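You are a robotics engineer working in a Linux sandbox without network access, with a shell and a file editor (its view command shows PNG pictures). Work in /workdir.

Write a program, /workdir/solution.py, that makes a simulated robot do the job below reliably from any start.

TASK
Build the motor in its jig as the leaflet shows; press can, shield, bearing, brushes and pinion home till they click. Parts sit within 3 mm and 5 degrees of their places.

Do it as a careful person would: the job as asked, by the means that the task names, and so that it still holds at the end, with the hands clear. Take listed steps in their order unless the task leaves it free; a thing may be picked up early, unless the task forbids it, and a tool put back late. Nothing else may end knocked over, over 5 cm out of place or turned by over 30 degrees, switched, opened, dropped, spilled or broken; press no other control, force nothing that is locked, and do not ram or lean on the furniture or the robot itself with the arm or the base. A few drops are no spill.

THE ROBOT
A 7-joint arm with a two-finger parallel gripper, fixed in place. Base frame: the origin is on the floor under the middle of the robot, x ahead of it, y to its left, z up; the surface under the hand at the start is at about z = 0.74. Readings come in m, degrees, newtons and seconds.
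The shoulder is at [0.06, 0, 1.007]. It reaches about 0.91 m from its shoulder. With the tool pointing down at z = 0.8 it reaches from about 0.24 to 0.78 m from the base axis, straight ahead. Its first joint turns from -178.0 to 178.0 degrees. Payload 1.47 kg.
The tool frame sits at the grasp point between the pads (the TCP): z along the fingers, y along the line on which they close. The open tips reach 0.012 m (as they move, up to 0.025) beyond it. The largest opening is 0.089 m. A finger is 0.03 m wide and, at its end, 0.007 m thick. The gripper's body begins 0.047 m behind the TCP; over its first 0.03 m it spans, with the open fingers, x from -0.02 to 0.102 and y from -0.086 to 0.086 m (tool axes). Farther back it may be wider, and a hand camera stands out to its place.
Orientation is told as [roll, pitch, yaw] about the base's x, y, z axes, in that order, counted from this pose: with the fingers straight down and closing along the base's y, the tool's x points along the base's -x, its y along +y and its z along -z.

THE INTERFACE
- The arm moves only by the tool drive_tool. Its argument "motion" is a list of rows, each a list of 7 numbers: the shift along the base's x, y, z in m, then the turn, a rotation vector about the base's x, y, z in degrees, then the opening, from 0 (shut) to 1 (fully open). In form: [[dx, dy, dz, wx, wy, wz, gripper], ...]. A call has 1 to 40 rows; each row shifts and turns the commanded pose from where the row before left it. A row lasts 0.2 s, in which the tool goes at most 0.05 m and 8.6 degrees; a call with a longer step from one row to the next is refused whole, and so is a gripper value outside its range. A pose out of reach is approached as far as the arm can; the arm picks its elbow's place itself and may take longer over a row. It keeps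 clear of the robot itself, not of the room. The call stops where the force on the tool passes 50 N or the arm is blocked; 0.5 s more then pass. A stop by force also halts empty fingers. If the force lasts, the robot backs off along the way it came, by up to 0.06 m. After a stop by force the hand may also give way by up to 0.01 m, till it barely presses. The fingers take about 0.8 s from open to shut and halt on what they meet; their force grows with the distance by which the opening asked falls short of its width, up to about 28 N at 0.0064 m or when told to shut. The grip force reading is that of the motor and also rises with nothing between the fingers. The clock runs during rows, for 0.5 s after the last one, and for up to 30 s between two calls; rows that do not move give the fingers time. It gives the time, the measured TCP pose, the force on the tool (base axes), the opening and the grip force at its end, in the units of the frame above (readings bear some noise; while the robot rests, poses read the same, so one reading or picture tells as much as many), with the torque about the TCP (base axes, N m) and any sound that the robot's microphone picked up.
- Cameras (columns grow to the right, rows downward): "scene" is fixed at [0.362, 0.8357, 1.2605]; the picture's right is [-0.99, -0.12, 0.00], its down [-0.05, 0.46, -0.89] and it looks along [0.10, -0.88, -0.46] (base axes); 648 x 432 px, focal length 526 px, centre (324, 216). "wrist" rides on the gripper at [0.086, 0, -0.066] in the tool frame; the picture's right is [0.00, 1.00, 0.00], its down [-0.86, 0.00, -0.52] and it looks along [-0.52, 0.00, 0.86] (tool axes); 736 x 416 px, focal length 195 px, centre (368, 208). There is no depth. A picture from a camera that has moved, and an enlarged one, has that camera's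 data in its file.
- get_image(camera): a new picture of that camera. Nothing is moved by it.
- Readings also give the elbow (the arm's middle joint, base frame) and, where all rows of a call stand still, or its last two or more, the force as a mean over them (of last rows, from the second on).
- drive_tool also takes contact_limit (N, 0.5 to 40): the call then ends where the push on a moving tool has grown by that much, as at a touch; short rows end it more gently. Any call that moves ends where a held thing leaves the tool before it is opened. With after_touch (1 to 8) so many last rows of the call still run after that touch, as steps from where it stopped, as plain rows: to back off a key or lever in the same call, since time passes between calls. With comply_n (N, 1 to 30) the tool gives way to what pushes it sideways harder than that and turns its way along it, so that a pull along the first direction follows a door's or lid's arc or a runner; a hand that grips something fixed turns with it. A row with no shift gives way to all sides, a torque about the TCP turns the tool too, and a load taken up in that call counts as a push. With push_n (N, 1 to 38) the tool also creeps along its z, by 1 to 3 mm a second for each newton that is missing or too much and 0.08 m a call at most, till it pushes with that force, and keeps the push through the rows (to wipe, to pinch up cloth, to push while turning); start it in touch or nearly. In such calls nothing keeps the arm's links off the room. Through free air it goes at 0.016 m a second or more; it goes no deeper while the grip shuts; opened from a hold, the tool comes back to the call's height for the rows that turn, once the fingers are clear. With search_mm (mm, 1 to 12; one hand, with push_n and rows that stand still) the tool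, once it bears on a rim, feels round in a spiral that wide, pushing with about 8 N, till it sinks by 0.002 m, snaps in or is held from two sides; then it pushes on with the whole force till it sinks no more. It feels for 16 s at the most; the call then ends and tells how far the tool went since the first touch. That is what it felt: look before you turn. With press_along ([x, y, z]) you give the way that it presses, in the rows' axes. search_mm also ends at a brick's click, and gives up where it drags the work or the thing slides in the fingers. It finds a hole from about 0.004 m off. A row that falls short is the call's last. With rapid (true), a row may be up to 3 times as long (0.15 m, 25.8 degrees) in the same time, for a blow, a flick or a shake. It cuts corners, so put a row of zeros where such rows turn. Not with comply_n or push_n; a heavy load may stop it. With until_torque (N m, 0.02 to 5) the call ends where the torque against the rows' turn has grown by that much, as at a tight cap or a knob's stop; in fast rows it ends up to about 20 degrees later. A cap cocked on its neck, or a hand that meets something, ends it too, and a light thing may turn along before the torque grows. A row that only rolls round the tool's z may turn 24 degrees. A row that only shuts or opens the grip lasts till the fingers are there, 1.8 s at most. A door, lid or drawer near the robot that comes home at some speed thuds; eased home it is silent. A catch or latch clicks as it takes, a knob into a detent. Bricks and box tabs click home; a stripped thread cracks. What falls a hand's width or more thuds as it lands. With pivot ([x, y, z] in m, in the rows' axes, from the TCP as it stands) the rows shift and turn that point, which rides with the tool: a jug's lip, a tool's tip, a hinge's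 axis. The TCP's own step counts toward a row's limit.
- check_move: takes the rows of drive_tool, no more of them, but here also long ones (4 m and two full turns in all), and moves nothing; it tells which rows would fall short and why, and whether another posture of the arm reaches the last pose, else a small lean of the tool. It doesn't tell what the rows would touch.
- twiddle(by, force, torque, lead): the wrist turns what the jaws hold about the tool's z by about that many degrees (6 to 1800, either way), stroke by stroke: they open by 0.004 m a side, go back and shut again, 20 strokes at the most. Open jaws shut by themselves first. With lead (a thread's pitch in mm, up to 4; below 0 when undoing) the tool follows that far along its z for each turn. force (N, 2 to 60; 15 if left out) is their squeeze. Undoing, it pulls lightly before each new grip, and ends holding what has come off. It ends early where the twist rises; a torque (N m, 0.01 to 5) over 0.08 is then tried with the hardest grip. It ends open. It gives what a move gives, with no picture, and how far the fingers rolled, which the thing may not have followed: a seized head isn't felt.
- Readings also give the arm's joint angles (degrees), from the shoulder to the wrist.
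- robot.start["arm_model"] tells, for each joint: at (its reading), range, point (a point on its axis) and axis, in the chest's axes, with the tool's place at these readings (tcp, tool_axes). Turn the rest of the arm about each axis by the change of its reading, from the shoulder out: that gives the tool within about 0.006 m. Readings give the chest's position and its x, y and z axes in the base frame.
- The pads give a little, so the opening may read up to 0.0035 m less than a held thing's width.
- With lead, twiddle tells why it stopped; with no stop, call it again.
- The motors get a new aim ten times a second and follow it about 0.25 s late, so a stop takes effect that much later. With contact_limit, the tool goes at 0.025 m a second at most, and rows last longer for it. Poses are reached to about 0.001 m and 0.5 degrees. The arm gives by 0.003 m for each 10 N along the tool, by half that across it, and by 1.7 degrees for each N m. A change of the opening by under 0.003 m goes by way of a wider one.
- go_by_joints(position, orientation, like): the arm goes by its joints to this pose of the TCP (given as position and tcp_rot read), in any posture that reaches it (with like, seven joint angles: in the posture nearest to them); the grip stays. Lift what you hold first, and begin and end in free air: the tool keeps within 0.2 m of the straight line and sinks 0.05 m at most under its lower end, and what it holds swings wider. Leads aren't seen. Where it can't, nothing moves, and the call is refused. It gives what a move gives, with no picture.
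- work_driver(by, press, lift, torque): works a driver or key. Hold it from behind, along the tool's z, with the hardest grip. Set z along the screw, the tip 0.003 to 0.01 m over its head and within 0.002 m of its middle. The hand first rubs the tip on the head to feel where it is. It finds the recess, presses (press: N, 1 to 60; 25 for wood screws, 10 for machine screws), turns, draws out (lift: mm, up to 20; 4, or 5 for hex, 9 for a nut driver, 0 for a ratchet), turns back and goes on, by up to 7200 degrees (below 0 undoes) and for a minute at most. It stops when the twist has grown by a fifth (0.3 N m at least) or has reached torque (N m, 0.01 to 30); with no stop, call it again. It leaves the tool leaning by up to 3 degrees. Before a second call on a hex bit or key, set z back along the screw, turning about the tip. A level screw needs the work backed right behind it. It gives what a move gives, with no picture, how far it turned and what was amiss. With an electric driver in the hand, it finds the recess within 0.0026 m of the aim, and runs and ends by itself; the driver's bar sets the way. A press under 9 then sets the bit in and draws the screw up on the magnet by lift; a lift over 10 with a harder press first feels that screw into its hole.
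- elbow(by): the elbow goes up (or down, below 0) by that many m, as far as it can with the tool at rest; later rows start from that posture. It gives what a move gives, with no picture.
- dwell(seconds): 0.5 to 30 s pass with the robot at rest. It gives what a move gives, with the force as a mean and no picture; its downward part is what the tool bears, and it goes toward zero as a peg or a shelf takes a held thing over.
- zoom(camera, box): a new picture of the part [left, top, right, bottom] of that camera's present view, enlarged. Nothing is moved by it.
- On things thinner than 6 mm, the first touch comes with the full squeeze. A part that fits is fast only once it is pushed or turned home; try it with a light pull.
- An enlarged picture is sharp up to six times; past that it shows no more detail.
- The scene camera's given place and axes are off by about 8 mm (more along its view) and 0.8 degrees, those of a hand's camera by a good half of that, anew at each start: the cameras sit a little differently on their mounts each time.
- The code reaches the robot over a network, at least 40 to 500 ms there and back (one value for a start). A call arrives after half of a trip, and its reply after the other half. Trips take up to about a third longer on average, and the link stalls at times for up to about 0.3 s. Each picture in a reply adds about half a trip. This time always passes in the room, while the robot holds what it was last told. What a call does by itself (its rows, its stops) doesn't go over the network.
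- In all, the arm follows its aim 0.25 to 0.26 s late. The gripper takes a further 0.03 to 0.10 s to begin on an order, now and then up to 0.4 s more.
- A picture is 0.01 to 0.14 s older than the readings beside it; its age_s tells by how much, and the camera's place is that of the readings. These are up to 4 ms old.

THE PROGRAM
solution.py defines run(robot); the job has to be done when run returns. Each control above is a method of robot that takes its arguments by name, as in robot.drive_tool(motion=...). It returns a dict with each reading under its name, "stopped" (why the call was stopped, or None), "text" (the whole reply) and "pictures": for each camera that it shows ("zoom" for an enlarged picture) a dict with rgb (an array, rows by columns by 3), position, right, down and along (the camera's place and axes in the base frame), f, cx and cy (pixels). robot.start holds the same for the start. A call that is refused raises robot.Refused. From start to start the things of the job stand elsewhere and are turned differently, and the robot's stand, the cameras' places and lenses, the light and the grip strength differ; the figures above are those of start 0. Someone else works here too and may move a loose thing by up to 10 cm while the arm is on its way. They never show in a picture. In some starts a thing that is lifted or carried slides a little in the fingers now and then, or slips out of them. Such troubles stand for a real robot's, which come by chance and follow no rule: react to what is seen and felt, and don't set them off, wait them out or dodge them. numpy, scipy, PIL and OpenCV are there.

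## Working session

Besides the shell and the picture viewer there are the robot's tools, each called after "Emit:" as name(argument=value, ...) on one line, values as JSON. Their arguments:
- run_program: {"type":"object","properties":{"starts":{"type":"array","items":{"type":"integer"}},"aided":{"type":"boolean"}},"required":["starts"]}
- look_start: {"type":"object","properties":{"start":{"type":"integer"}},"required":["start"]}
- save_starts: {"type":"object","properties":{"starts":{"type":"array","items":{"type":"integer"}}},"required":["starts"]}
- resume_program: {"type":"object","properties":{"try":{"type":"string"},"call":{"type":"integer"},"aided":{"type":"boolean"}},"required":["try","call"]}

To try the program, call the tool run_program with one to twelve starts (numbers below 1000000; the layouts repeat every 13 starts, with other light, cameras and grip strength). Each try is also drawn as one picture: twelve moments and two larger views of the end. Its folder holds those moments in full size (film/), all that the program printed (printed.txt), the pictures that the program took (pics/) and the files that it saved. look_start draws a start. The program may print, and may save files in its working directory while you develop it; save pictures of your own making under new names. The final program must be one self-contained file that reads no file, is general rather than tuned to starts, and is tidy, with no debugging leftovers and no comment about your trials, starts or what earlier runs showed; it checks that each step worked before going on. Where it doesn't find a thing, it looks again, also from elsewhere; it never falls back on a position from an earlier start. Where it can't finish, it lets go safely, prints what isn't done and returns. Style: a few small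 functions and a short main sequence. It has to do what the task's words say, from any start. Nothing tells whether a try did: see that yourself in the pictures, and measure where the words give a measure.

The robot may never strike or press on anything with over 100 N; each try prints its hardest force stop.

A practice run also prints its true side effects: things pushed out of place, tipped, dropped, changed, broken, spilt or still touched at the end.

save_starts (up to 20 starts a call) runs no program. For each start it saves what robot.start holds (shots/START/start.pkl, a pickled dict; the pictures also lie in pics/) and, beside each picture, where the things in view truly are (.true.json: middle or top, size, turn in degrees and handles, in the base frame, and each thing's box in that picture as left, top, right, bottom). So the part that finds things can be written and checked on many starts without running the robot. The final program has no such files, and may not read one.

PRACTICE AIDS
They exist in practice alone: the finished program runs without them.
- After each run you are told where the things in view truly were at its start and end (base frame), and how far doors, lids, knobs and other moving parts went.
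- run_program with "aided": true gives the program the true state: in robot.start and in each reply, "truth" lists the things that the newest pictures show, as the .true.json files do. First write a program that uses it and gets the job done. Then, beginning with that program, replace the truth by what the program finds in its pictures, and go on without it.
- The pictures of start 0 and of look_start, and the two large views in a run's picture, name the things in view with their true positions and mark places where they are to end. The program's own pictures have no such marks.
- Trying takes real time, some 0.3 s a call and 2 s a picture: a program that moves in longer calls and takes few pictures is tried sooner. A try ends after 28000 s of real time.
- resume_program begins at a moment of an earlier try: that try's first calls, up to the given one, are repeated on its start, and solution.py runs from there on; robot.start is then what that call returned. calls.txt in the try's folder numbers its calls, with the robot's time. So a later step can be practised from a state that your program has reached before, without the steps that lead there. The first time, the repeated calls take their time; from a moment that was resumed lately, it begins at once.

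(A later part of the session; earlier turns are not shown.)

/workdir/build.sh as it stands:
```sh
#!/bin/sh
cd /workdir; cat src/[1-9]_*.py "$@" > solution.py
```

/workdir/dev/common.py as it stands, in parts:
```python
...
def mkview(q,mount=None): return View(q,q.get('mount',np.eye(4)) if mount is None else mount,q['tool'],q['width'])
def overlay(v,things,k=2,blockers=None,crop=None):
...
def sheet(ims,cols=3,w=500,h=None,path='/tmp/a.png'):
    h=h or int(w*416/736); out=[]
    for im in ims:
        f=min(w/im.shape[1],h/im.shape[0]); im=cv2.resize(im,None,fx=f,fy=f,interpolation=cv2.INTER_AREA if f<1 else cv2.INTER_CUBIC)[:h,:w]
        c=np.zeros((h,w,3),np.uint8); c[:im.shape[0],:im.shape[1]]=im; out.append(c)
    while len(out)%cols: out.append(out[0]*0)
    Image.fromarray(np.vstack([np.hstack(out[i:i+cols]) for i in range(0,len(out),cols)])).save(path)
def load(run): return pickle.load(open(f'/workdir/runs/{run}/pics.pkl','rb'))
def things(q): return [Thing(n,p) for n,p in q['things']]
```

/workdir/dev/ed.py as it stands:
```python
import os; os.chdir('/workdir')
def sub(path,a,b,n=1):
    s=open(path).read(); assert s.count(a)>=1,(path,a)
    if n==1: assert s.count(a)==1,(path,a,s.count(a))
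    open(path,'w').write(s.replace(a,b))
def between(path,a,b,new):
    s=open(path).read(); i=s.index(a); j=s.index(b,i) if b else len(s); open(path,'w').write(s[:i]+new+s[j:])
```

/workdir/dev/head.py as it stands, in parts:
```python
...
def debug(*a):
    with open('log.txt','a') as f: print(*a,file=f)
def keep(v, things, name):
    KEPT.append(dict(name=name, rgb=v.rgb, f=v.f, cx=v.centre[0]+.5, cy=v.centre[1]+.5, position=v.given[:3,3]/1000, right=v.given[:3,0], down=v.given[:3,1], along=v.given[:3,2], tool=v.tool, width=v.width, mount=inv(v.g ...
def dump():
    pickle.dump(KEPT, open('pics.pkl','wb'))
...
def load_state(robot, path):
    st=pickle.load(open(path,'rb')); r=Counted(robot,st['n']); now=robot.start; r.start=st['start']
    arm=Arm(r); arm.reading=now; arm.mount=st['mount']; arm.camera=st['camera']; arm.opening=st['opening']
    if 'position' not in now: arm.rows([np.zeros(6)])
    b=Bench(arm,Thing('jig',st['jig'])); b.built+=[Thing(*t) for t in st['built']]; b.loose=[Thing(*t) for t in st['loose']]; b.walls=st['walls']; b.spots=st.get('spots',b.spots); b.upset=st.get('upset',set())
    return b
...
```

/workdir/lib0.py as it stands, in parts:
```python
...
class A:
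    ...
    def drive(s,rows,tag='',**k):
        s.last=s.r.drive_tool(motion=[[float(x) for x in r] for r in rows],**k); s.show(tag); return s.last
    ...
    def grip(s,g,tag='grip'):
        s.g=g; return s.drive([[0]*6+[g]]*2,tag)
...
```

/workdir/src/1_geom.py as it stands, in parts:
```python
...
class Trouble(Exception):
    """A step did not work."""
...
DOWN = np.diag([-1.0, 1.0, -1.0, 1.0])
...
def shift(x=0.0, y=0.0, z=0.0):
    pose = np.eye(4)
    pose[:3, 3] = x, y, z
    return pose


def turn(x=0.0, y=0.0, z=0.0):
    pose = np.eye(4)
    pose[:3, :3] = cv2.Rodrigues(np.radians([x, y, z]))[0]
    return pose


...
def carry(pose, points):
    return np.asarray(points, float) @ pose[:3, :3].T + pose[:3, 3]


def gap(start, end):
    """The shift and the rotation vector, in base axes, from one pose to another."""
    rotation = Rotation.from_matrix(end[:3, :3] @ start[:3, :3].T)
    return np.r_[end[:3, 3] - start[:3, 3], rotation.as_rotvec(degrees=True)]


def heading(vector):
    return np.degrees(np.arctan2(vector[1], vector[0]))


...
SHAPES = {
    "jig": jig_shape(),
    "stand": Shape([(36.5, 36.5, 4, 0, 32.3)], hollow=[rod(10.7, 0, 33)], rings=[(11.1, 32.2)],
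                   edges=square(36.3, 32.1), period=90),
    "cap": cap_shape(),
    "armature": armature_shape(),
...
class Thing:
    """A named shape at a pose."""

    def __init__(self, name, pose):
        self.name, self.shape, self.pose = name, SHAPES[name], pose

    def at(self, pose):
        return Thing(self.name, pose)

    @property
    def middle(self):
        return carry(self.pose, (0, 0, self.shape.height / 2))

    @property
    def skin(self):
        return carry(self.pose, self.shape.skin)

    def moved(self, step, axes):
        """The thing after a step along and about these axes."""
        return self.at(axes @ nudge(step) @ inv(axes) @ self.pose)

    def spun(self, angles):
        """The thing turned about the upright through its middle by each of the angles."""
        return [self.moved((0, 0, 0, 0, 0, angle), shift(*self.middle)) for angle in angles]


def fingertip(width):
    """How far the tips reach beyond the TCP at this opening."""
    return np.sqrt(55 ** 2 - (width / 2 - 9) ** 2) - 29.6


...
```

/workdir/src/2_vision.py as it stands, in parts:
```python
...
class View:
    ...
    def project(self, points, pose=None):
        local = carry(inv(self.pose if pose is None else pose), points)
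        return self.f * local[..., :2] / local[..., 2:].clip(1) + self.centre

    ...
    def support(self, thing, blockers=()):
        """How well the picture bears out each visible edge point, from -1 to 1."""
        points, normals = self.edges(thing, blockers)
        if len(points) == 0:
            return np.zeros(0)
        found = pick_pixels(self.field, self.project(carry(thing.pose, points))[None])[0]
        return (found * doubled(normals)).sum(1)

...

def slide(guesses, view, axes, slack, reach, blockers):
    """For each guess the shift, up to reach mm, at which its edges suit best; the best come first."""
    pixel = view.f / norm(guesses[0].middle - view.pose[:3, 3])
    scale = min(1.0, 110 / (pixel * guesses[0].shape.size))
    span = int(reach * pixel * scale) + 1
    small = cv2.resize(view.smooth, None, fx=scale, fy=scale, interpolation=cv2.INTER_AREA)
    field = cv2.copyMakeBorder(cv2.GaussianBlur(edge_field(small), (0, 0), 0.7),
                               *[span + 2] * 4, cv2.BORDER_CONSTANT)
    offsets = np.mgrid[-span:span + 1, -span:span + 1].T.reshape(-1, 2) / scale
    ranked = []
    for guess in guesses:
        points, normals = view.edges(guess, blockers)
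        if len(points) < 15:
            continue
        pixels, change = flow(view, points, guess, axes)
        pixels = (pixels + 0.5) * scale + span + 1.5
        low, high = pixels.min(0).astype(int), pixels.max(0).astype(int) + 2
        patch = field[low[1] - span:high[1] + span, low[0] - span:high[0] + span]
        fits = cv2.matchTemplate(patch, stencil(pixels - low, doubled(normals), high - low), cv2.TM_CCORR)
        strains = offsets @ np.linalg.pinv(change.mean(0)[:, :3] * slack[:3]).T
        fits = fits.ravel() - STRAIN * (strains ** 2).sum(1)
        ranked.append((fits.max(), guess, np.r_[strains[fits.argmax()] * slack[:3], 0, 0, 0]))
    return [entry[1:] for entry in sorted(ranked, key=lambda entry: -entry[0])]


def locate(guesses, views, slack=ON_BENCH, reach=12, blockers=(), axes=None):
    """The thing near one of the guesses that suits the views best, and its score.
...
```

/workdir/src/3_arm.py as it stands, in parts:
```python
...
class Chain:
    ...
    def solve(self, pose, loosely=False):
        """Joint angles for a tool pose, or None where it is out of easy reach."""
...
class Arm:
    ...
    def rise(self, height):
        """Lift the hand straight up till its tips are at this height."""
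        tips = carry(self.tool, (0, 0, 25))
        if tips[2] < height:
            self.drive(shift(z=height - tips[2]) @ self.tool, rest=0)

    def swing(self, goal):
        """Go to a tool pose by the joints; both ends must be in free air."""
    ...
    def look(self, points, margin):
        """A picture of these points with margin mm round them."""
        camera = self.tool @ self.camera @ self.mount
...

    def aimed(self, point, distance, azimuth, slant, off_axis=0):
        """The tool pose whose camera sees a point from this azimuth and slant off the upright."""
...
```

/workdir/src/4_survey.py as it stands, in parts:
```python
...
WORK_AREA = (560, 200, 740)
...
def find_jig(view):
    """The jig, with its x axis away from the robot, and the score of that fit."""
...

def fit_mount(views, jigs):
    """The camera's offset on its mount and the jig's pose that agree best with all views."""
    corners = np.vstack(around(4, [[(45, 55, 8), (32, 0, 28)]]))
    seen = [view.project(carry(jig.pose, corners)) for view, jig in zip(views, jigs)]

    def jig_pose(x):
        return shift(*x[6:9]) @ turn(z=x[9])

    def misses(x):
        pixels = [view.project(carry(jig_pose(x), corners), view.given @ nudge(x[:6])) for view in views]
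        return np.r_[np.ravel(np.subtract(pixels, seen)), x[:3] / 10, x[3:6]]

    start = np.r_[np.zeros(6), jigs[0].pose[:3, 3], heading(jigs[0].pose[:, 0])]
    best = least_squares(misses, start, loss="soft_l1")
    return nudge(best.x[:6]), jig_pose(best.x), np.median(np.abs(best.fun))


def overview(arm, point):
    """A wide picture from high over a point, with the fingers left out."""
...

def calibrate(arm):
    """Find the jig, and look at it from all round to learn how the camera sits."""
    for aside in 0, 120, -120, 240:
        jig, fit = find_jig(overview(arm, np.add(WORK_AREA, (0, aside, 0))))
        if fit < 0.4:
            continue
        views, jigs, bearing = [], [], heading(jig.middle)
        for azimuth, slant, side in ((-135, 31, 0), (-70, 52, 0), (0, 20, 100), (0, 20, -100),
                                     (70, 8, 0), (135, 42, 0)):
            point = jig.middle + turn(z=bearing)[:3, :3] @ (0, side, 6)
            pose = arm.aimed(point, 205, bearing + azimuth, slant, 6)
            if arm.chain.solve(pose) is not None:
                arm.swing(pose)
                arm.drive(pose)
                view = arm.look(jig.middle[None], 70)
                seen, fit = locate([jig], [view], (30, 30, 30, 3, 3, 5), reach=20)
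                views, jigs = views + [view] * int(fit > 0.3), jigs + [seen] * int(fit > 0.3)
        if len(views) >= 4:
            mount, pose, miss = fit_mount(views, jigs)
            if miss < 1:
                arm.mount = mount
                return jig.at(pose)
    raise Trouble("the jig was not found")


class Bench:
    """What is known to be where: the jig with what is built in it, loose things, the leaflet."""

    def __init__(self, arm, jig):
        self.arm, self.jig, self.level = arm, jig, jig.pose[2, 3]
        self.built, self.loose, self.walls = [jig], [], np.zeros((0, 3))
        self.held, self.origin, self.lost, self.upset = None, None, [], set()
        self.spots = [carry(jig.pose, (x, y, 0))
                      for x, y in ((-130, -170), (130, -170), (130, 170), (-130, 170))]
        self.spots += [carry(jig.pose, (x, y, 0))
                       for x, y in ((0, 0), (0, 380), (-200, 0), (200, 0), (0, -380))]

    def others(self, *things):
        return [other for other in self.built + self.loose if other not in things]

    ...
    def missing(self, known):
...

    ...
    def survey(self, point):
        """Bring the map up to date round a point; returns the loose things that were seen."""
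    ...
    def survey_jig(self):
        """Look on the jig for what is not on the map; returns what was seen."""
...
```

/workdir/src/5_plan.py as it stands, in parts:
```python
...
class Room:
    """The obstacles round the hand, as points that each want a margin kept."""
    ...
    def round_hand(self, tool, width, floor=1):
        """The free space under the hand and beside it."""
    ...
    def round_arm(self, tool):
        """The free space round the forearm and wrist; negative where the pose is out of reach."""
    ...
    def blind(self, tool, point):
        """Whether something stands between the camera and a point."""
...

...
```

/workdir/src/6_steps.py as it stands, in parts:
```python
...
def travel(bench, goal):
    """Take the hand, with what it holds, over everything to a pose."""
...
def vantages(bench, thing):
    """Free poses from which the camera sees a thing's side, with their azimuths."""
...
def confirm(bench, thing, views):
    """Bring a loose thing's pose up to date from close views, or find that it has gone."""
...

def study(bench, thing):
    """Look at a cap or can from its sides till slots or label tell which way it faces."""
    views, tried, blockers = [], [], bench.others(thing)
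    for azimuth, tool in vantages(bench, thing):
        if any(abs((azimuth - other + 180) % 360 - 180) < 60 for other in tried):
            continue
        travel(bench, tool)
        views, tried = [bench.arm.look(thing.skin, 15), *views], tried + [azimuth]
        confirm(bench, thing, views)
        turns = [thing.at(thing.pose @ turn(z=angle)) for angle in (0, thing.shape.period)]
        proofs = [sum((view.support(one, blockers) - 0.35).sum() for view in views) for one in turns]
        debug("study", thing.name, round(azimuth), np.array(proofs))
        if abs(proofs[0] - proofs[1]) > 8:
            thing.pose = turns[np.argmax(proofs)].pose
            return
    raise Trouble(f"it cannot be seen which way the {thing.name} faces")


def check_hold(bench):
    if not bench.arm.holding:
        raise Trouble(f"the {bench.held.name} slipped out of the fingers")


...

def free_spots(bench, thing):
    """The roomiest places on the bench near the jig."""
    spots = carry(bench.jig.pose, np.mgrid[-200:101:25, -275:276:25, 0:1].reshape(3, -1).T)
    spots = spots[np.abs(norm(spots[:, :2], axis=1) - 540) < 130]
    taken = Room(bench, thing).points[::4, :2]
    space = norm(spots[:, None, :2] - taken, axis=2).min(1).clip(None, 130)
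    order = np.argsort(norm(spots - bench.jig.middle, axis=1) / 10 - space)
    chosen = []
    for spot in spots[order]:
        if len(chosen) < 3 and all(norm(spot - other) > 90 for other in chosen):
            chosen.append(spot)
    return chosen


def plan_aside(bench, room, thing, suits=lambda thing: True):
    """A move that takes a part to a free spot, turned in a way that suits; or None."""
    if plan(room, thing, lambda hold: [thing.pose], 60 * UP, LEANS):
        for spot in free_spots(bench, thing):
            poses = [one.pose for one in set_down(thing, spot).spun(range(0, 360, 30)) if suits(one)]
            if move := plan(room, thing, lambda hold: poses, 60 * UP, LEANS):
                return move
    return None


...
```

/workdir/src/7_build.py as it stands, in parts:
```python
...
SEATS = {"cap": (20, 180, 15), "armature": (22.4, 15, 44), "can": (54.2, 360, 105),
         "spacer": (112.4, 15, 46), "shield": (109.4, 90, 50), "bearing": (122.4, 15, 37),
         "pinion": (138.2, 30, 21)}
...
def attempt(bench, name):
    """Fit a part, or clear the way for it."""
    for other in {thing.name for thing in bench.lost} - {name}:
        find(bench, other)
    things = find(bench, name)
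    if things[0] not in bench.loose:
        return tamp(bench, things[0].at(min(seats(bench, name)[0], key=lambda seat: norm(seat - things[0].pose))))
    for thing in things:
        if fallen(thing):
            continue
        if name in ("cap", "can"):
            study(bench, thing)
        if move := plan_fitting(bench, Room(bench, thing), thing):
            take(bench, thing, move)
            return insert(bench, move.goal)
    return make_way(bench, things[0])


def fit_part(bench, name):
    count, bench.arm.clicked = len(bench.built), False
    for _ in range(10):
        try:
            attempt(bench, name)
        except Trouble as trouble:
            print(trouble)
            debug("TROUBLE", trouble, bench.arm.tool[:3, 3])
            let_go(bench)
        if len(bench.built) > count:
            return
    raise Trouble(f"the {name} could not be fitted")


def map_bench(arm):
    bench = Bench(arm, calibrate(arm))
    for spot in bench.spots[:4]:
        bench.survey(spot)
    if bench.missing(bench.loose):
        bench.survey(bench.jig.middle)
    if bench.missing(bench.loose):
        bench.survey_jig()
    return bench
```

```bash
cd /workdir; python3 dev/summ.py 026; grep -h "study can\|confirm can\|sight can\|grip can" runs/026_start22/log.txt runs/026_start32/log.txt | head -24; grep -h "study" runs/026_start2*/log.txt runs/021*/log.txt
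```

```text
026_start20 | cap@44 p-0.0 | armature@70 t45 p-0.4 | brush@94 !!a move was stopped in row 7: the held thing left the tool; the command[556, 77, 846] | brush@111 *snap p0.1 | brush@133 *snap p-1.6 | can@155 t15 *snap p-0.3 | spacer@182 t15 p-0.4 | shield@206 p1.8 *snap+pop T-0.8 | bearing@236 seat?0.82 p5.0 *snap T-0.6 | pinion@270 seat?0.85 *snap p-0.1 END cpu 22

026_start21 | cap@45 p0.4 | armature@67 MOVE:armature | armature@86 t45 p0.0 | brush@109 *snap p0.4 | brush@132 *snap p-1.0 | can@150 *snap p-0.3 | spacer@171 t15 p-0.0 | shield@190 *snap+pop p-0.8 | bearing@210 *snap p-0.1 | pinion@229 p12.9 *snap F-1.3 END cpu 23

026_start22 | cap@46 p0.1 | armature@65 t45 p-0.0 | brush@83 *snap p0.8 | brush@102 *snap p-1.8 | can@121 *snap p0.0 | spacer@147 t15 p-0.6 | shield@166 t15 *snap p-0.1 | bearing@185 *snap+pop p0.4 | pinion@205 *snap p0.0 END cpu 21

026_start23 | cap@44 p5.9 T1.9 | armature@71 seat?0.83 MOVE:armature t15 | armature@97 t40 p1.0 | brush@116 *snap p1.7 | brush@140 *snap p-1.7 | can@162 p1.7 *snap T1.6 | spacer@191 seat?0.77 t15 p0.5 | shield@218 p1.8 *snap+pop T1.6 | bearing@242 seat?0.86 p0.5 *snap T1.6 | pinion@274 seat?0.83 *snap p0.4 END cpu 25

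026_start24 | cap@45 !!the cap is no longer where it was [405, 102, 830] | cap@53 !!a move was stopped in row 7: the held thing left the tool; the command[419, 61, 847] | cap@72 p0.2 | armature@97 t40 p0.0 | brush@117 *snap p0.6 | brush@140 *snap p-1.7 | can@166 *thud !!a move was stopped in row 14: the held thing left the tool; the comman[636, 329, 919] | can@189 slid[-0.0, 0.2, -3.7, 0.0, -0.4, -0.2] *snap p0.1 | spacer@213 t15 *thud !!a move was stopped in row 13: the held thing left the tool; the comman[564, 417, 888] | spacer@228 t15 p-1.0 | shield@253 p1.7 *snap+pop T-0.3 | bearing@281 seat?0.83 p4.2 *snap T-0.2 | pinion@311 seat?0.83 *snap p-0.3 END cpu 27

026_start25 | cap@46 p1.5 | armature@71 MOVE:armature | armature@89 t40 p0.1 | brush@110 *snap p1.3 | brush@131 *snap p-1.5 | can@157 t15 *snap p-0.3 | spacer@181 t15 p-0.2 | shield@203 p2.8 *snap+pop T0.2 | bearing@235 seat?0.8 *snap p-0.1 | pinion@263 *snap p-0.1 END cpu 26

026_start26 | cap@44 p0.4 | armature@63 MOVE:armature t15 | armature@77 t40 p-0.1 | brush@100 !!the brush is no longer where it was [484, -42, 803] | brush@107 p-11.2 *snap F2.5 T0.5 | brush@132 *snap p-1.7 | can@151 *snap p-0.3 | spacer@177 t15 p-0.1 | shield@198 p1.9 *snap+pop T-0.4 | bearing@224 seat?0.83 p4.4 *snap T-0.4 | pinion@258 seat?0.8 *snap p-0.3 END cpu 26

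026_start32 | cap@44 p-0.4 | armature@71 MOVE:armature t31 | armature@90 !!the armature is no longer where it was [664, 160, 826] | armature@99 t45 p-0.4 | brush@123 *snap p0.3 | brush@145 *snap p-1.3 | can@167 !!it cannot be seen which way the can faces [590, 380, 888] | can@177 !!it cannot be seen which way the can faces [590, 380, 890] | can@186 !!it cannot be seen which way the can faces [592, 379, 890] | can@195 !!it cannot be seen which way the can faces [592, 379, 888] | can@204 !!it cannot be seen which way the can faces [591, 379, 889] | can@213 !!it cannot be seen which way the can faces [590, 379, 889] | can@222 !!it cannot be seen which way the can faces [591, 380, 890] | can@231 !!it cannot be seen which way the can faces [590, 380, 890] | can@240 !!it cannot be seen which way the can faces [590, 379, 891] | can@249 !!it cannot be seen which way the can faces [590, 379, 889] END cpu 26

confirm can 0.68 [-0.43 -0.03  0.03  0.04 -0.05  0.23]
study can 77 [97.63 99.52]
confirm can 0.68 [ 0.08  0.06  0.08  0.03 -0.07 -0.17]
study can 162 [181.43 177.67]
confirm can 0.66 [-0.07  0.08  0.07  0.02 -0.03  0.5 ]
study can -108 [252.99 232.79]
confirm can 0.65 [-0.    0.09  0.03 -0.    0.09  0.18]
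grip can 57.0 tilt 0 [-0.14 -0.29  0.85  0.13 -0.02 -0.04]
sight can 0.58 [-0.    0.09 -0.09 -0.04 -0.45 -0.11] 0.59 [-0.4  -0.   -0.31 -0.02 -0.38 -0.13]
confirm can 0.6 [ 0.41  0.23 -0.07  0.01  0.01 -1.93]
study can 170 [61.67 60.51]
confirm can 0.61 [-0.4   0.08  0.21  0.01  0.03 -2.46]
study can -100 [129.6  129.78]
confirm can 0.61 [-0.15  0.16 -0.04 -0.01 -0.01 -1.11]
study can 170 [64.74 58.24]
confirm can 0.62 [ 0.32  0.04 -0.07  0.02  0.01  5.08]
study can -100 [136.73 131.38]
confirm can 0.6 [ 0.32 -0.15 -0.08  0.01  0.01  1.78]
study can 170 [63.47 67.33]
confirm can 0.62 [-0.25  0.06  0.12  0.01  0.    2.6 ]
study can -100 [133.35 132.51]
confirm can 0.61 [ 0.46 -0.13 -0.04  0.01  0.01 -2.98]
study can 170 [65.31 67.6 ]
confirm can 0.62 [-0.41  0.1   0.04  0.01 -0.05  0.26]
study cap 81 [129.01 107.07]
study can 159 [104.63  91.55]
study cap 79 [108.   128.43]
study can 147 [ 93.49 118.26]
study cap 160 [ 91.11 108.96]
study can 77 [97.63 99.52]
study can 162 [181.43 177.67]
study can -108 [252.99 232.79]
study cap 92 [113.87 130.93]
study can 158 [ 92.01 101.54]
study cap 64 [111.3  123.87]
study cap 57 [110.09 126.09]
study cap 57 [111.54 126.23]
study can 161 [95.6  90.09]
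study can -109 [214.83 185.26]
study can 162 [ 92.43 102.43]
study cap 86 [114.67  98.77]
study can 163 [92.24 82.24]
study cap 150 [ 96.65 111.64]
study can 74 [118.59 115.52]
study can -26 [247.46 219.62]
study cap 150 [ 92.56 108.32]
study can 74 [119.96 111.41]
study cap 82 [119.24 101.51]
study can 59 [138.39 115.37]
study can 48 [137.55 114.06]
study cap 134 [113.67  98.1 ]
study can 145 [ 94.37 117.79]
study cap 76 [121.11 106.12]
study can 161 [ 92.82 118.  ]
study cap 84 [112.3  132.63]
study can 154 [118.2  110.03]
study cap 158 [ 96.59 117.02]
```

```bash
cd /workdir; python3 - <<'EOF'
exec(open('/workdir/dev/common.py').read())
ims=[]
for r,n in (('026_start22',5),('026_start32',3)):
    Q=[q for q in load(r) if q['name'] in('confirm','id') and q['things'] and q['things'][0][0]=='can'][:n]
    for q in Q: print(r,q['name'],heading(q['things'][0][1][:,0]))
    ims+=[overlay(mkview(q),things(q),3,crop=60) for q in Q]
sheet(ims,4,375,420)
EOF
```

```text
026_start22 id 148.00205568431085
026_start22 confirm 148.23468642298675
026_start22 confirm 148.06421985719095
026_start22 confirm 148.56329710625667
026_start22 confirm 148.7433140736913
026_start32 id 126.82169565822498
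026_start32 confirm 124.8932234699364
026_start32 confirm 122.43149581662588
```

View /tmp/a.png

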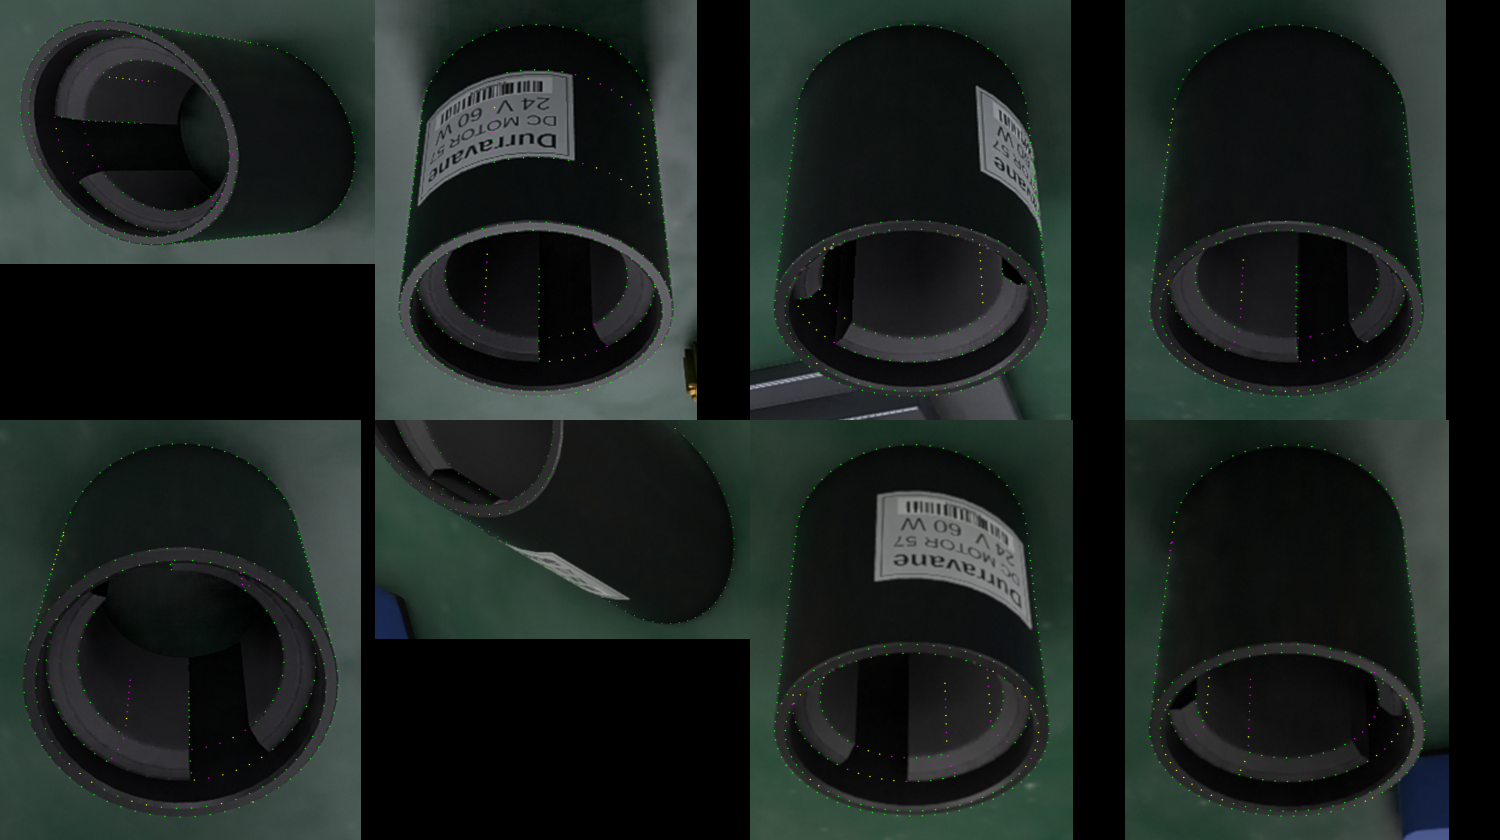

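```bash
cd /workdir; cat > dev/t11.py <<'EOF'
exec(open('/workdir/dev/common.py').read())
import re
for d in sorted(glob.glob('/workdir/runs/026_*')+glob.glob('/workdir/runs/021_*')):
    r=d.split('/')[-1]; Q=[q for q in load(r) if q['name']=='confirm']
    L=[l for l in open(d+'/log.txt') if l.startswith(('confirm','study'))]
    idx=[];k=-1
    for l in L:
        if l.startswith('confirm'): k+=1
        else: idx.append(k)
    out=[];last=None
    for k in idx[:6]:
        q=Q[k]; t=things(q)[0]; v=mkview(q)
        base=t.at(shift(*t.pose[:3,3]))
        t0=time.time()
        P=np.array([(v.support(one)-0.35).sum() for one in base.spun(range(360))])
        if last is not None and last[0]==t.name and norm(last[1]-t.middle)<3 and not last[3]: P=P+last[2]
        b=P.argmax(); per=180 if t.name=='cap' else 360
        far=np.abs((np.arange(360)-b+per/2)%per-per/2)>12
        m=P[b]-P[far].max(); last=(t.name,t.middle,P,m>8)
        out.append(f"{t.name} {b} (was {heading(t.pose[:,0])%360:.0f}) m{m:.0f}@{(np.where(far,P,-99).argmax()-b)%360}")
    print(r,out,round(time.time()-t0,1))
EOF
python3 dev/t11.py
```

```text
Traceback (most recent call last):
  File "/workdir/dev/t11.py", line 4, in <module>
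    r=d.split('/')[-1]; Q=[q for q in load(r) if q['name']=='confirm']
                                      ~~~~^^^
  File "<string>", line 26, in load
FileNotFoundError: [Errno 2] No such file or directory: '/workdir/runs/021_start13/pics.pkl'
```

```bash
cd /workdir; ls -la runs/*/pics.pkl | awk '{print int($5/1e6), $9}' | tr '\n' ';'; df -h /workdir | tail -1; sed -i "s/+glob.glob('\/workdir\/runs\/021_\*')//" dev/t11.py; python3 dev/t11.py
```

```text
30 runs/004_start1/pics.pkl;18 runs/005_start10/pics.pkl;28 runs/006_start10/pics.pkl;2 runs/007_start0/pics.pkl;2 runs/007_start1/pics.pkl;2 runs/007_start11/pics.pkl;2 runs/007_start12/pics.pkl;2 runs/007_start2/pics.pkl;2 runs/007_start3/pics.pkl;2 runs/007_start4/pics.pkl;2 runs/007_start5/pics.pkl;2 runs/007_start6/pics.pkl;2 runs/007_start7/pics.pkl;2 runs/007_start8/pics.pkl;2 runs/007_start9/pics.pkl;10 runs/008_start0/pics.pkl;10 runs/008_start5/pics.pkl;10 runs/008_start6/pics.pkl;10 runs/008_start9/pics.pkl;10 runs/009_start1/pics.pkl;10 runs/009_start10/pics.pkl;10 runs/009_start11/pics.pkl;10 runs/009_start12/pics.pkl;10 runs/009_start2/pics.pkl;10 runs/009_start3/pics.pkl;10 runs/009_start4/pics.pkl;10 runs/009_start7/pics.pkl;10 runs/009_start8/pics.pkl;15 runs/010_start0/pics.pkl;14 runs/010_start12/pics.pkl;26 runs/011_start1/pics.pkl;1 runs/012_start1/pics.pkl;3 runs/013_start1/pics.pkl;10 runs/014_start1/pics.pkl;11 runs/015_start1/pics.pkl;5 runs/016_start1/pics.pkl;9 runs/017_start1/pics.pkl;9 runs/018_start1/pics.pkl;0 runs/020_start5/pics.pkl;32 runs/021_start19/pics.pkl;0 runs/022_start17/pics.pkl;25 runs/023_start19/pics.pkl;72 runs/024_start19/pics.pkl;25 runs/025_start13/pics.pkl;46 runs/026_start20/pics.pkl;42 runs/026_start21/pics.pkl;45 runs/026_start22/pics.pkl;48 runs/026_start23/pics.pkl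;58 runs/026_start24/pics.pkl;45 runs/026_start25/pics.pkl;48 runs/026_start26/pics.pkl;57 runs/026_start32/pics.pkl;/dev/vda        252G  3.0G   79G   4% /
026_start20 ['cap 54 (was 54) m19@271', 'can 138 (was 138) m11@179'] 0.9
026_start21 ['cap 106 (was 16) m20@269', 'can 261 (was 81) m24@181'] 0.9
026_start22 ['cap 350 (was 79) m15@271', 'can 188 (was 148) m23@180', 'can 186 (was 148) m11@182', 'can 189 (was 149) m9@181'] 1.0
026_start23 ['cap 287 (was 17) m17@270', 'can 337 (was 156) m10@179'] 0.9
026_start24 ['cap 171 (was 81) m12@270', 'cap 169 (was 79) m14@91', 'cap 169 (was 79) m14@90', 'can 17 (was 17) m2@181', 'can 17 (was 17) m27@181', 'can 350 (was 170) m10@180'] 0.9
026_start25 ['cap 261 (was 82) m16@90', 'can 141 (was 140) m9@178'] 0.9
026_start26 ['cap 330 (was 60) m15@91', 'can 43 (was 43) m8@180', 'can 42 (was 41) m24@180'] 1.1
026_start32 ['cap 274 (was 4) m18@90', 'can 238 (was 125) m24@181', 'can 238 (was 122) m11@180', 'can 238 (was 121) m22@181', 'can 238 (was 126) m11@180', 'can 238 (was 128) m23@180'] 1.0
```

```bash
cd /workdir; python3 - <<'EOF'
exec(open('/workdir/dev/common.py').read())
truth={20:-125,21:106,22:169,23:-73,24:171,25:-98,26:150,32:-86}
ims=[]
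for s,y in truth.items():
    q=[q for q in load(f'026_start{s}') if q['name']=='confirm' and q['things'][0][0]=='cap'][0]
    v=mkview(q); t=things(q)[0]; az=(heading(v.pose[:3,3]-t.middle)-y+180)%360-180
    px=v.project(t.skin); lo=px.min(0).astype(int).clip(0); hi=px.max(0).astype(int)
    im=np.ascontiguousarray(v.rgb[lo[1]:hi[1],lo[0]:hi[0]][::-1,::-1]); cv2.putText(im,f'{az:.0f}',(5,25),0,.9,(255,255,0),2); ims.append(im)
sheet(ims,4,330,330)
EOF
```

```text
(no output)
```

View /tmp/a.png

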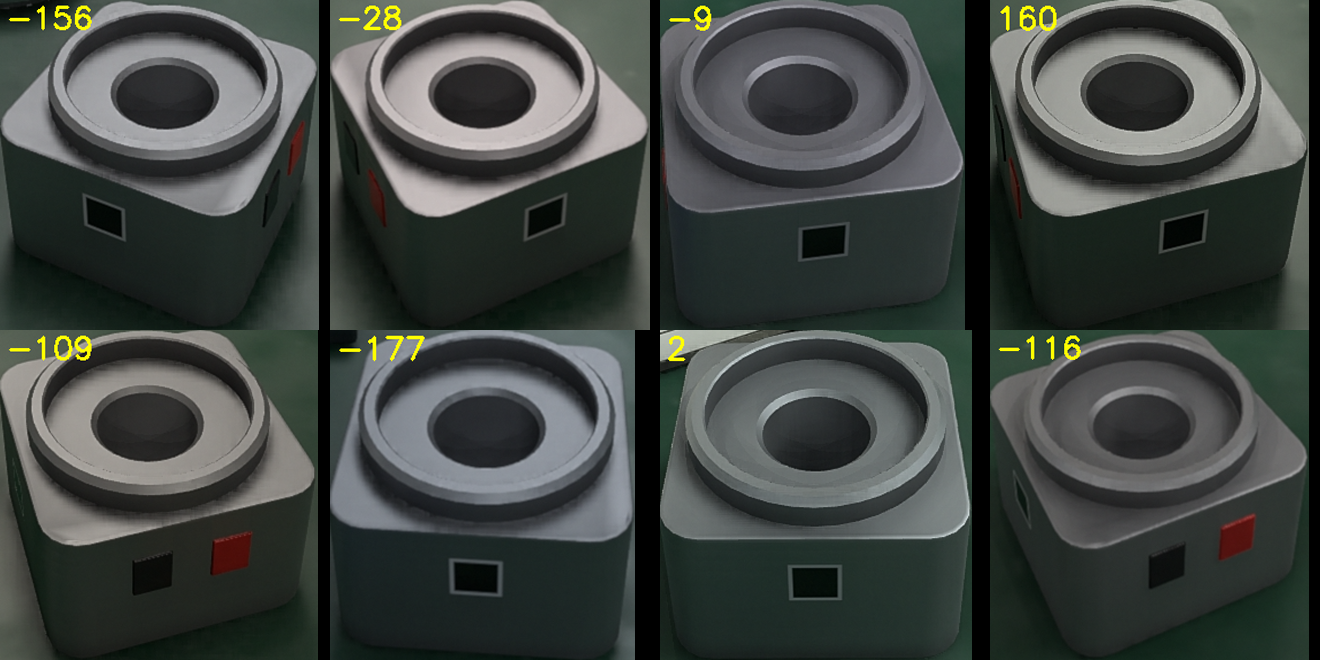

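```bash
cd /workdir; for d in runs/021_* runs/026_*; do echo $(basename $d) $(grep "^jig" $d/log.txt | cut -c1-52) T: $(grep -E "^push (15|22|30)" $d/log.txt | tr -d '[]' | awk '{print $6}' | head -4); done; python3 - <<'EOF'
import pickle,glob,numpy as np
exec(open('/workdir/dev/common.py').read())
for d in sorted(glob.glob('/workdir/runs/026*')):
    st=pickle.load(open(sorted(glob.glob(d+'/state_*.pkl'))[0],'rb')); print(d[-7:],gap(np.eye(4),st['mount']), st['start']['chest position'], st['start']['pictures']['wrist']['f'])
EOF
```

```text
021_start13 jig [539.97 100.27 740.3 0. 0. -0.06] T: -0.5
021_start14 jig [540.28 149.89 739.86 0. 0. 0.16] T:
021_start15 jig [589.89 149.92 740.46 0. 0. -0.03] T: -1.06 -0.86 -1.06 -0.76
021_start16 jig [589.97 150.1 739.05 0. 0. -0. ] T: 0.65 0.45 0.35 0.45
021_start17 jig [539.78 100.1 740.17 0. 0. -0.03] T: -0.37 -0.57 -0.57 -0.47
021_start19 jig [539.77 300.53 738.9 0. 0. -0.07] T: 0.81
026_start20 jig [589.94 200.21 740.23 0. 0. -0. ] T: -0.83 -0.57
026_start21 jig [539.24 200.07 739.96 0. 0. -0.03] T:
026_start22 jig [639.86 200.08 739.88 0. 0. -0.03] T:
026_start23 jig [539.81 299.7 738.09 0. 0. 0.07] T: 1.92 1.59 1.61 1.56
026_start24 jig [540.09 300.53 739.79 0. 0. -0.06] T: -0.29 -0.24
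026_start25 jig [539.82 200.25 739.29 0. 0. -0.03] T: 0.21
026_start26 jig [539.99 100.23 740.03 0. 0. 0.14] T: -0.47 -0.43 -0.37
026_start32 jig [540.27 300.03 740.22 0. 0. 0.07] T:
start20 [ 3.67  0.39 -4.06  0.42 -0.37  0.05] [0.0002, 0.0, 1.0069] 195.4
start21 [ 1.28 -1.76 -0.44 -0.12  0.4  -0.28] [0.0, 0.0, 1.007] 195.4
start22 [ 0.79  2.68 -0.84 -0.13  0.22 -0.08] [-0.0001, -0.0, 1.007] 195.4
start23 [ 8.93  1.56 10.57  0.53 -0.05  0.29] [-0.0, -0.0001, 1.0069] 195.4
start24 [ 3.38  3.47 -1.49  0.24  0.6  -0.04] [-0.0001, -0.0001, 1.007] 195.4
start25 [-0.93  3.57 -4.75  0.46  0.61  0.04] [-0.0002, -0.0, 1.007] 195.4
start26 [-5.87  2.54 -0.62  0.11  0.48 -0.15] [-0.0001, -0.0, 1.007] 195.4
start32 [-0.81 -0.52  3.81  0.26  0.12 -0.23] [0.0001, 0.0, 1.0069] 195.4
```

```bash
cd /workdir; python3 - <<'EOF'
exec(open('/workdir/dev/ed.py').read())
p='src/6_steps.py'
between(p,'def study','def check_hold','''def study(bench, thing, period):
    """Look at a part from its sides till slots, label or ribs tell which way it faces."""
    views, tried, blockers = [], [], bench.others(thing)
    for azimuth, tool in vantages(bench, thing):
        if any(abs((azimuth - other + 180) % 360 - 180) < 60 for other in tried):
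            continue
        travel(bench, tool)
        views, tried = [bench.arm.look(thing.skin, 15), *views], tried + [azimuth]
        confirm(bench, thing, views)
        turns = thing.spun(range(period))
        proofs = np.array([proof(one, views, blockers) for one in turns])
        thing.pose = turns[proofs.argmax()].pose
        lead = proofs.max() - np.roll(proofs, -proofs.argmax())[13:-12].max()
        debug("study", thing.name, round(azimuth), proofs.argmax(), round(lead, 1))
        if lead > 8:
            return confirm(bench, thing, views)
    raise Trouble(f"it cannot be seen which way the {thing.name} faces")


''')
sub(p,'def free_spots(bench, thing):','def free_spots(bench, *left_out):')
sub(p,'taken = Room(bench, thing).points','taken = Room(bench, *left_out).points')
sub(p,'def plan_aside(','''def feel_level(bench):
    """The bench's height, from a light touch at a free spot."""
    arm, spot = bench.arm, free_spots(bench)[0]
    tool = shift(*spot) @ turn(z=heading(spot) + 180) @ shift(z=fingertip(0)) @ DOWN
    arm.grip(0)
    travel(bench, shift(z=10) @ tool)
    touched = arm.drive(shift(z=-12) @ tool, pace=1, contact_limit=4)
    level = carry(arm.tool, (0, 0, fingertip(0)))[2]
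    debug("level", level, bench.level, arm.reading["wrist_force"])
    arm.rise(level + 40)
    return level if touched and abs(level - bench.level) < 5 else bench.level


def plan_aside(''')
sub('src/2_vision.py','def slide(','''def proof(thing, views, blockers=()):
    """The weight of what speaks for a pose: edges that are there count for it, missing ones against."""
    return sum((view.support(thing, blockers) - 0.35).sum() for view in views)


def slide(''')
p='src/4_survey.py'
sub(p,'def fit_mount(views, jigs):','def fit_mount(views, jigs, level=None):')
sub(p,'return shift(*x[6:9]) @ turn(z=x[9])','return shift(x[6], x[7], level or x[8]) @ turn(z=x[9])')
between(p,'def calibrate','class Bench','''def circle_jig(arm):
    """Find the jig and look at it from all round; returns the views and the jig as seen in each."""
    for aside in 0, 120, -120, 240:
        jig, fit = find_jig(overview(arm, np.add(WORK_AREA, (0, aside, 0))))
        if fit < 0.4:
            continue
        views, jigs, bearing = [], [], heading(jig.middle)
        for azimuth, slant, side in ((-135, 31, 0), (-70, 52, 0), (0, 20, 100), (0, 20, -100),
                                     (70, 8, 0), (135, 42, 0)):
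            point = jig.middle + turn(z=bearing)[:3, :3] @ (0, side, 6)
            pose = arm.aimed(point, 205, bearing + azimuth, slant, 6)
            if arm.chain.solve(pose) is not None:
                arm.swing(pose)
                arm.drive(pose)
                view = arm.look(jig.middle[None], 70)
                seen, fit = locate([jig], [view], (30, 30, 30, 3, 3, 5), reach=20)
                if fit > 0.3:
                    views.append(view)
                    jigs.append(seen)
        if len(views) >= 4 and fit_mount(views, jigs)[2] < 1:
            return views, jigs
    raise Trouble("the jig was not found")


''')
sub(p,'''        self.arm, self.jig, self.level = arm, jig, jig.pose[2, 3]
''','''        self.arm, self.jig = arm, jig
''')
sub(p,'''    def others(self''','''    @property
    def level(self):
        return self.jig.pose[2, 3]

    def others(self''')
p='src/7_build.py'
between(p,'def map_bench',None,'''def map_bench(arm):
    """Learn how the camera sits, and where the jig and the parts are."""
    views, jigs = circle_jig(arm)
    arm.mount, pose, _ = fit_mount(views, jigs)
    bench = Bench(arm, Thing("jig", pose))
    for spot in bench.spots[:4]:
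        bench.survey(spot)
    if bench.missing(bench.loose):
        bench.survey(bench.jig.middle)
    if bench.missing(bench.loose):
        bench.survey_jig()
    arm.mount, bench.jig.pose, _ = fit_mount(views, jigs, feel_level(bench))
    for thing in bench.loose:
        thing.pose = bench.jig.pose @ inv(pose) @ thing.pose
    return bench
''')
sub(p,'''        if name in ("cap", "can"):
            study(bench, thing)
''','''        if name in ("cap", "can", "shield"):
            study(bench, thing, SEATS[name][1])
''')
sub(p,'''        if len(bench.built) > count:
            return
''','''        if len(bench.built) > count:
            bench.lost = []
            return
''')
EOF
cat > dev/tail_x.py <<'EOF'

def run(robot):
    b=load_state(robot,'/workdir/runs/025_start13/state_185.pkl')
    try:
        debug(feel_level(b)); b.arm.grip(80)
        for name,mid,yaw in (('shield',(575,235,769),-113),('pinion',(642,108,749),129),('can',(451,202,769),87),('cap',(705,183,768),105)):
            t=Thing(name,shift(*mid)@shift(z=-SHAPES[name].height/2)); room=Room(b)
            for az0 in (yaw,yaw+180):
              for az,d,sl,off in ((az0+a,d,sl,off) for a in (0,25,-25,45,-45) for d,sl,off in ((170,58,0),(230,58,-5),(200,45,12))):
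                tool=b.arm.aimed(t.middle,d,az,sl,off)
                if min(*room.round_hand(tool,b.arm.width,40),room.round_arm(tool))>10 and not room.blind(tool,t.middle+35*(b.arm.aimed(t.middle,1,az,sl,off)@b.arm.camera)[:3,3]-35*t.middle):
                    travel(b,tool); keep(b.arm.look(t.skin,15),[t],'side'); debug(name,az,d,sl); break
    finally: dump()
EOF
./build.sh dev/head.py dev/tail_x.py
```

```text
(no output)
```

Emit:
resume_program(try="025_start13", call=185)

```text
start 13: the program ran to its end; ended at 458 s after 26 calls; force stops 0; side effects: none; picture: runs/027_start13/film.png
truly, at the start (base frame, m): brush end cap middle [0.704, 0.183, 0.76], turned 150.0 degrees; wound armature middle [0.467, 0.084, 0.759], turned 46.0 degrees; brass spacer middle [0.382, 0.28, 0.745], turned -165.0 degrees; motor can middle [0.449, 0.202, 0.77], turned 42.0 degrees; front shield middle [0.574, 0.235, 0.749], turned -38.0 degrees; front bearing middle [0.683, -0.131, 0.745], turned 128.0 degrees; brush cartridge middle [0.568, -0.07, 0.747], turned -30.0 degrees; brush cartridge middle [0.491, -0.025, 0.747], turned -23.0 degrees; motor pinion middle [0.642, 0.107, 0.748], turned 71.0 degrees; armature stand middle [0.54, 0.335, 0.756], turned -90.0 degrees
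truly, at the end (base frame, m): brush end cap middle [0.705, 0.183, 0.768], turned -165.0 degrees; wound armature middle [0.467, 0.084, 0.759], turned 46.0 degrees; brass spacer middle [0.389, 0.294, 0.745], turned 46.0 degrees; motor can middle [0.451, 0.202, 0.769], turned 177.0 degrees; front shield middle [0.575, 0.235, 0.769], turned -23.0 degrees; front bearing middle [0.683, -0.131, 0.745], turned 128.0 degrees; brush cartridge middle [0.567, -0.07, 0.755], turned 105.0 degrees; brush cartridge middle [0.491, -0.025, 0.747], turned -23.0 degrees; motor pinion middle [0.642, 0.108, 0.749], turned -141.0 degrees; leaflet middle [0.868, 0.114, 0.873], turned -92.0 degrees; armature stand middle [0.54, 0.335, 0.756], turned -90.0 degrees
```

```bash
cd /workdir; cat runs/027_start13/log.txt | cut -c1-150; python3 - <<'EOF'
exec(open('/workdir/dev/common.py').read())
ims=[]
for q in load('027_start13'):
    v=mkview(q); t=things(q)[0]
    px=v.project(t.skin); lo=(px.min(0)-15).astype(int).clip(0); hi=px.max(0).astype(int)+15
    ims.append(np.ascontiguousarray(v.rgb[lo[1]:hi[1],lo[0]:hi[0]][::-1,::-1]))
sheet(ims,4,375,375)
EOF
```

```text
   [188] STOP stopped in row 13: the force on the tool changed by as much as was asked; the commanded pose now lies on the row's line, as far along as
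level 739.7417357062637 740.3012853207542 [-1.0, 0.2, 0.8]
739.7417357062637
shield -113 170 58
shield 67 170 58
pinion 129 170 58
pinion 309 170 58
can 87 170 58
can 267 170 58
cap 105 170 58
cap 285 200 45
```

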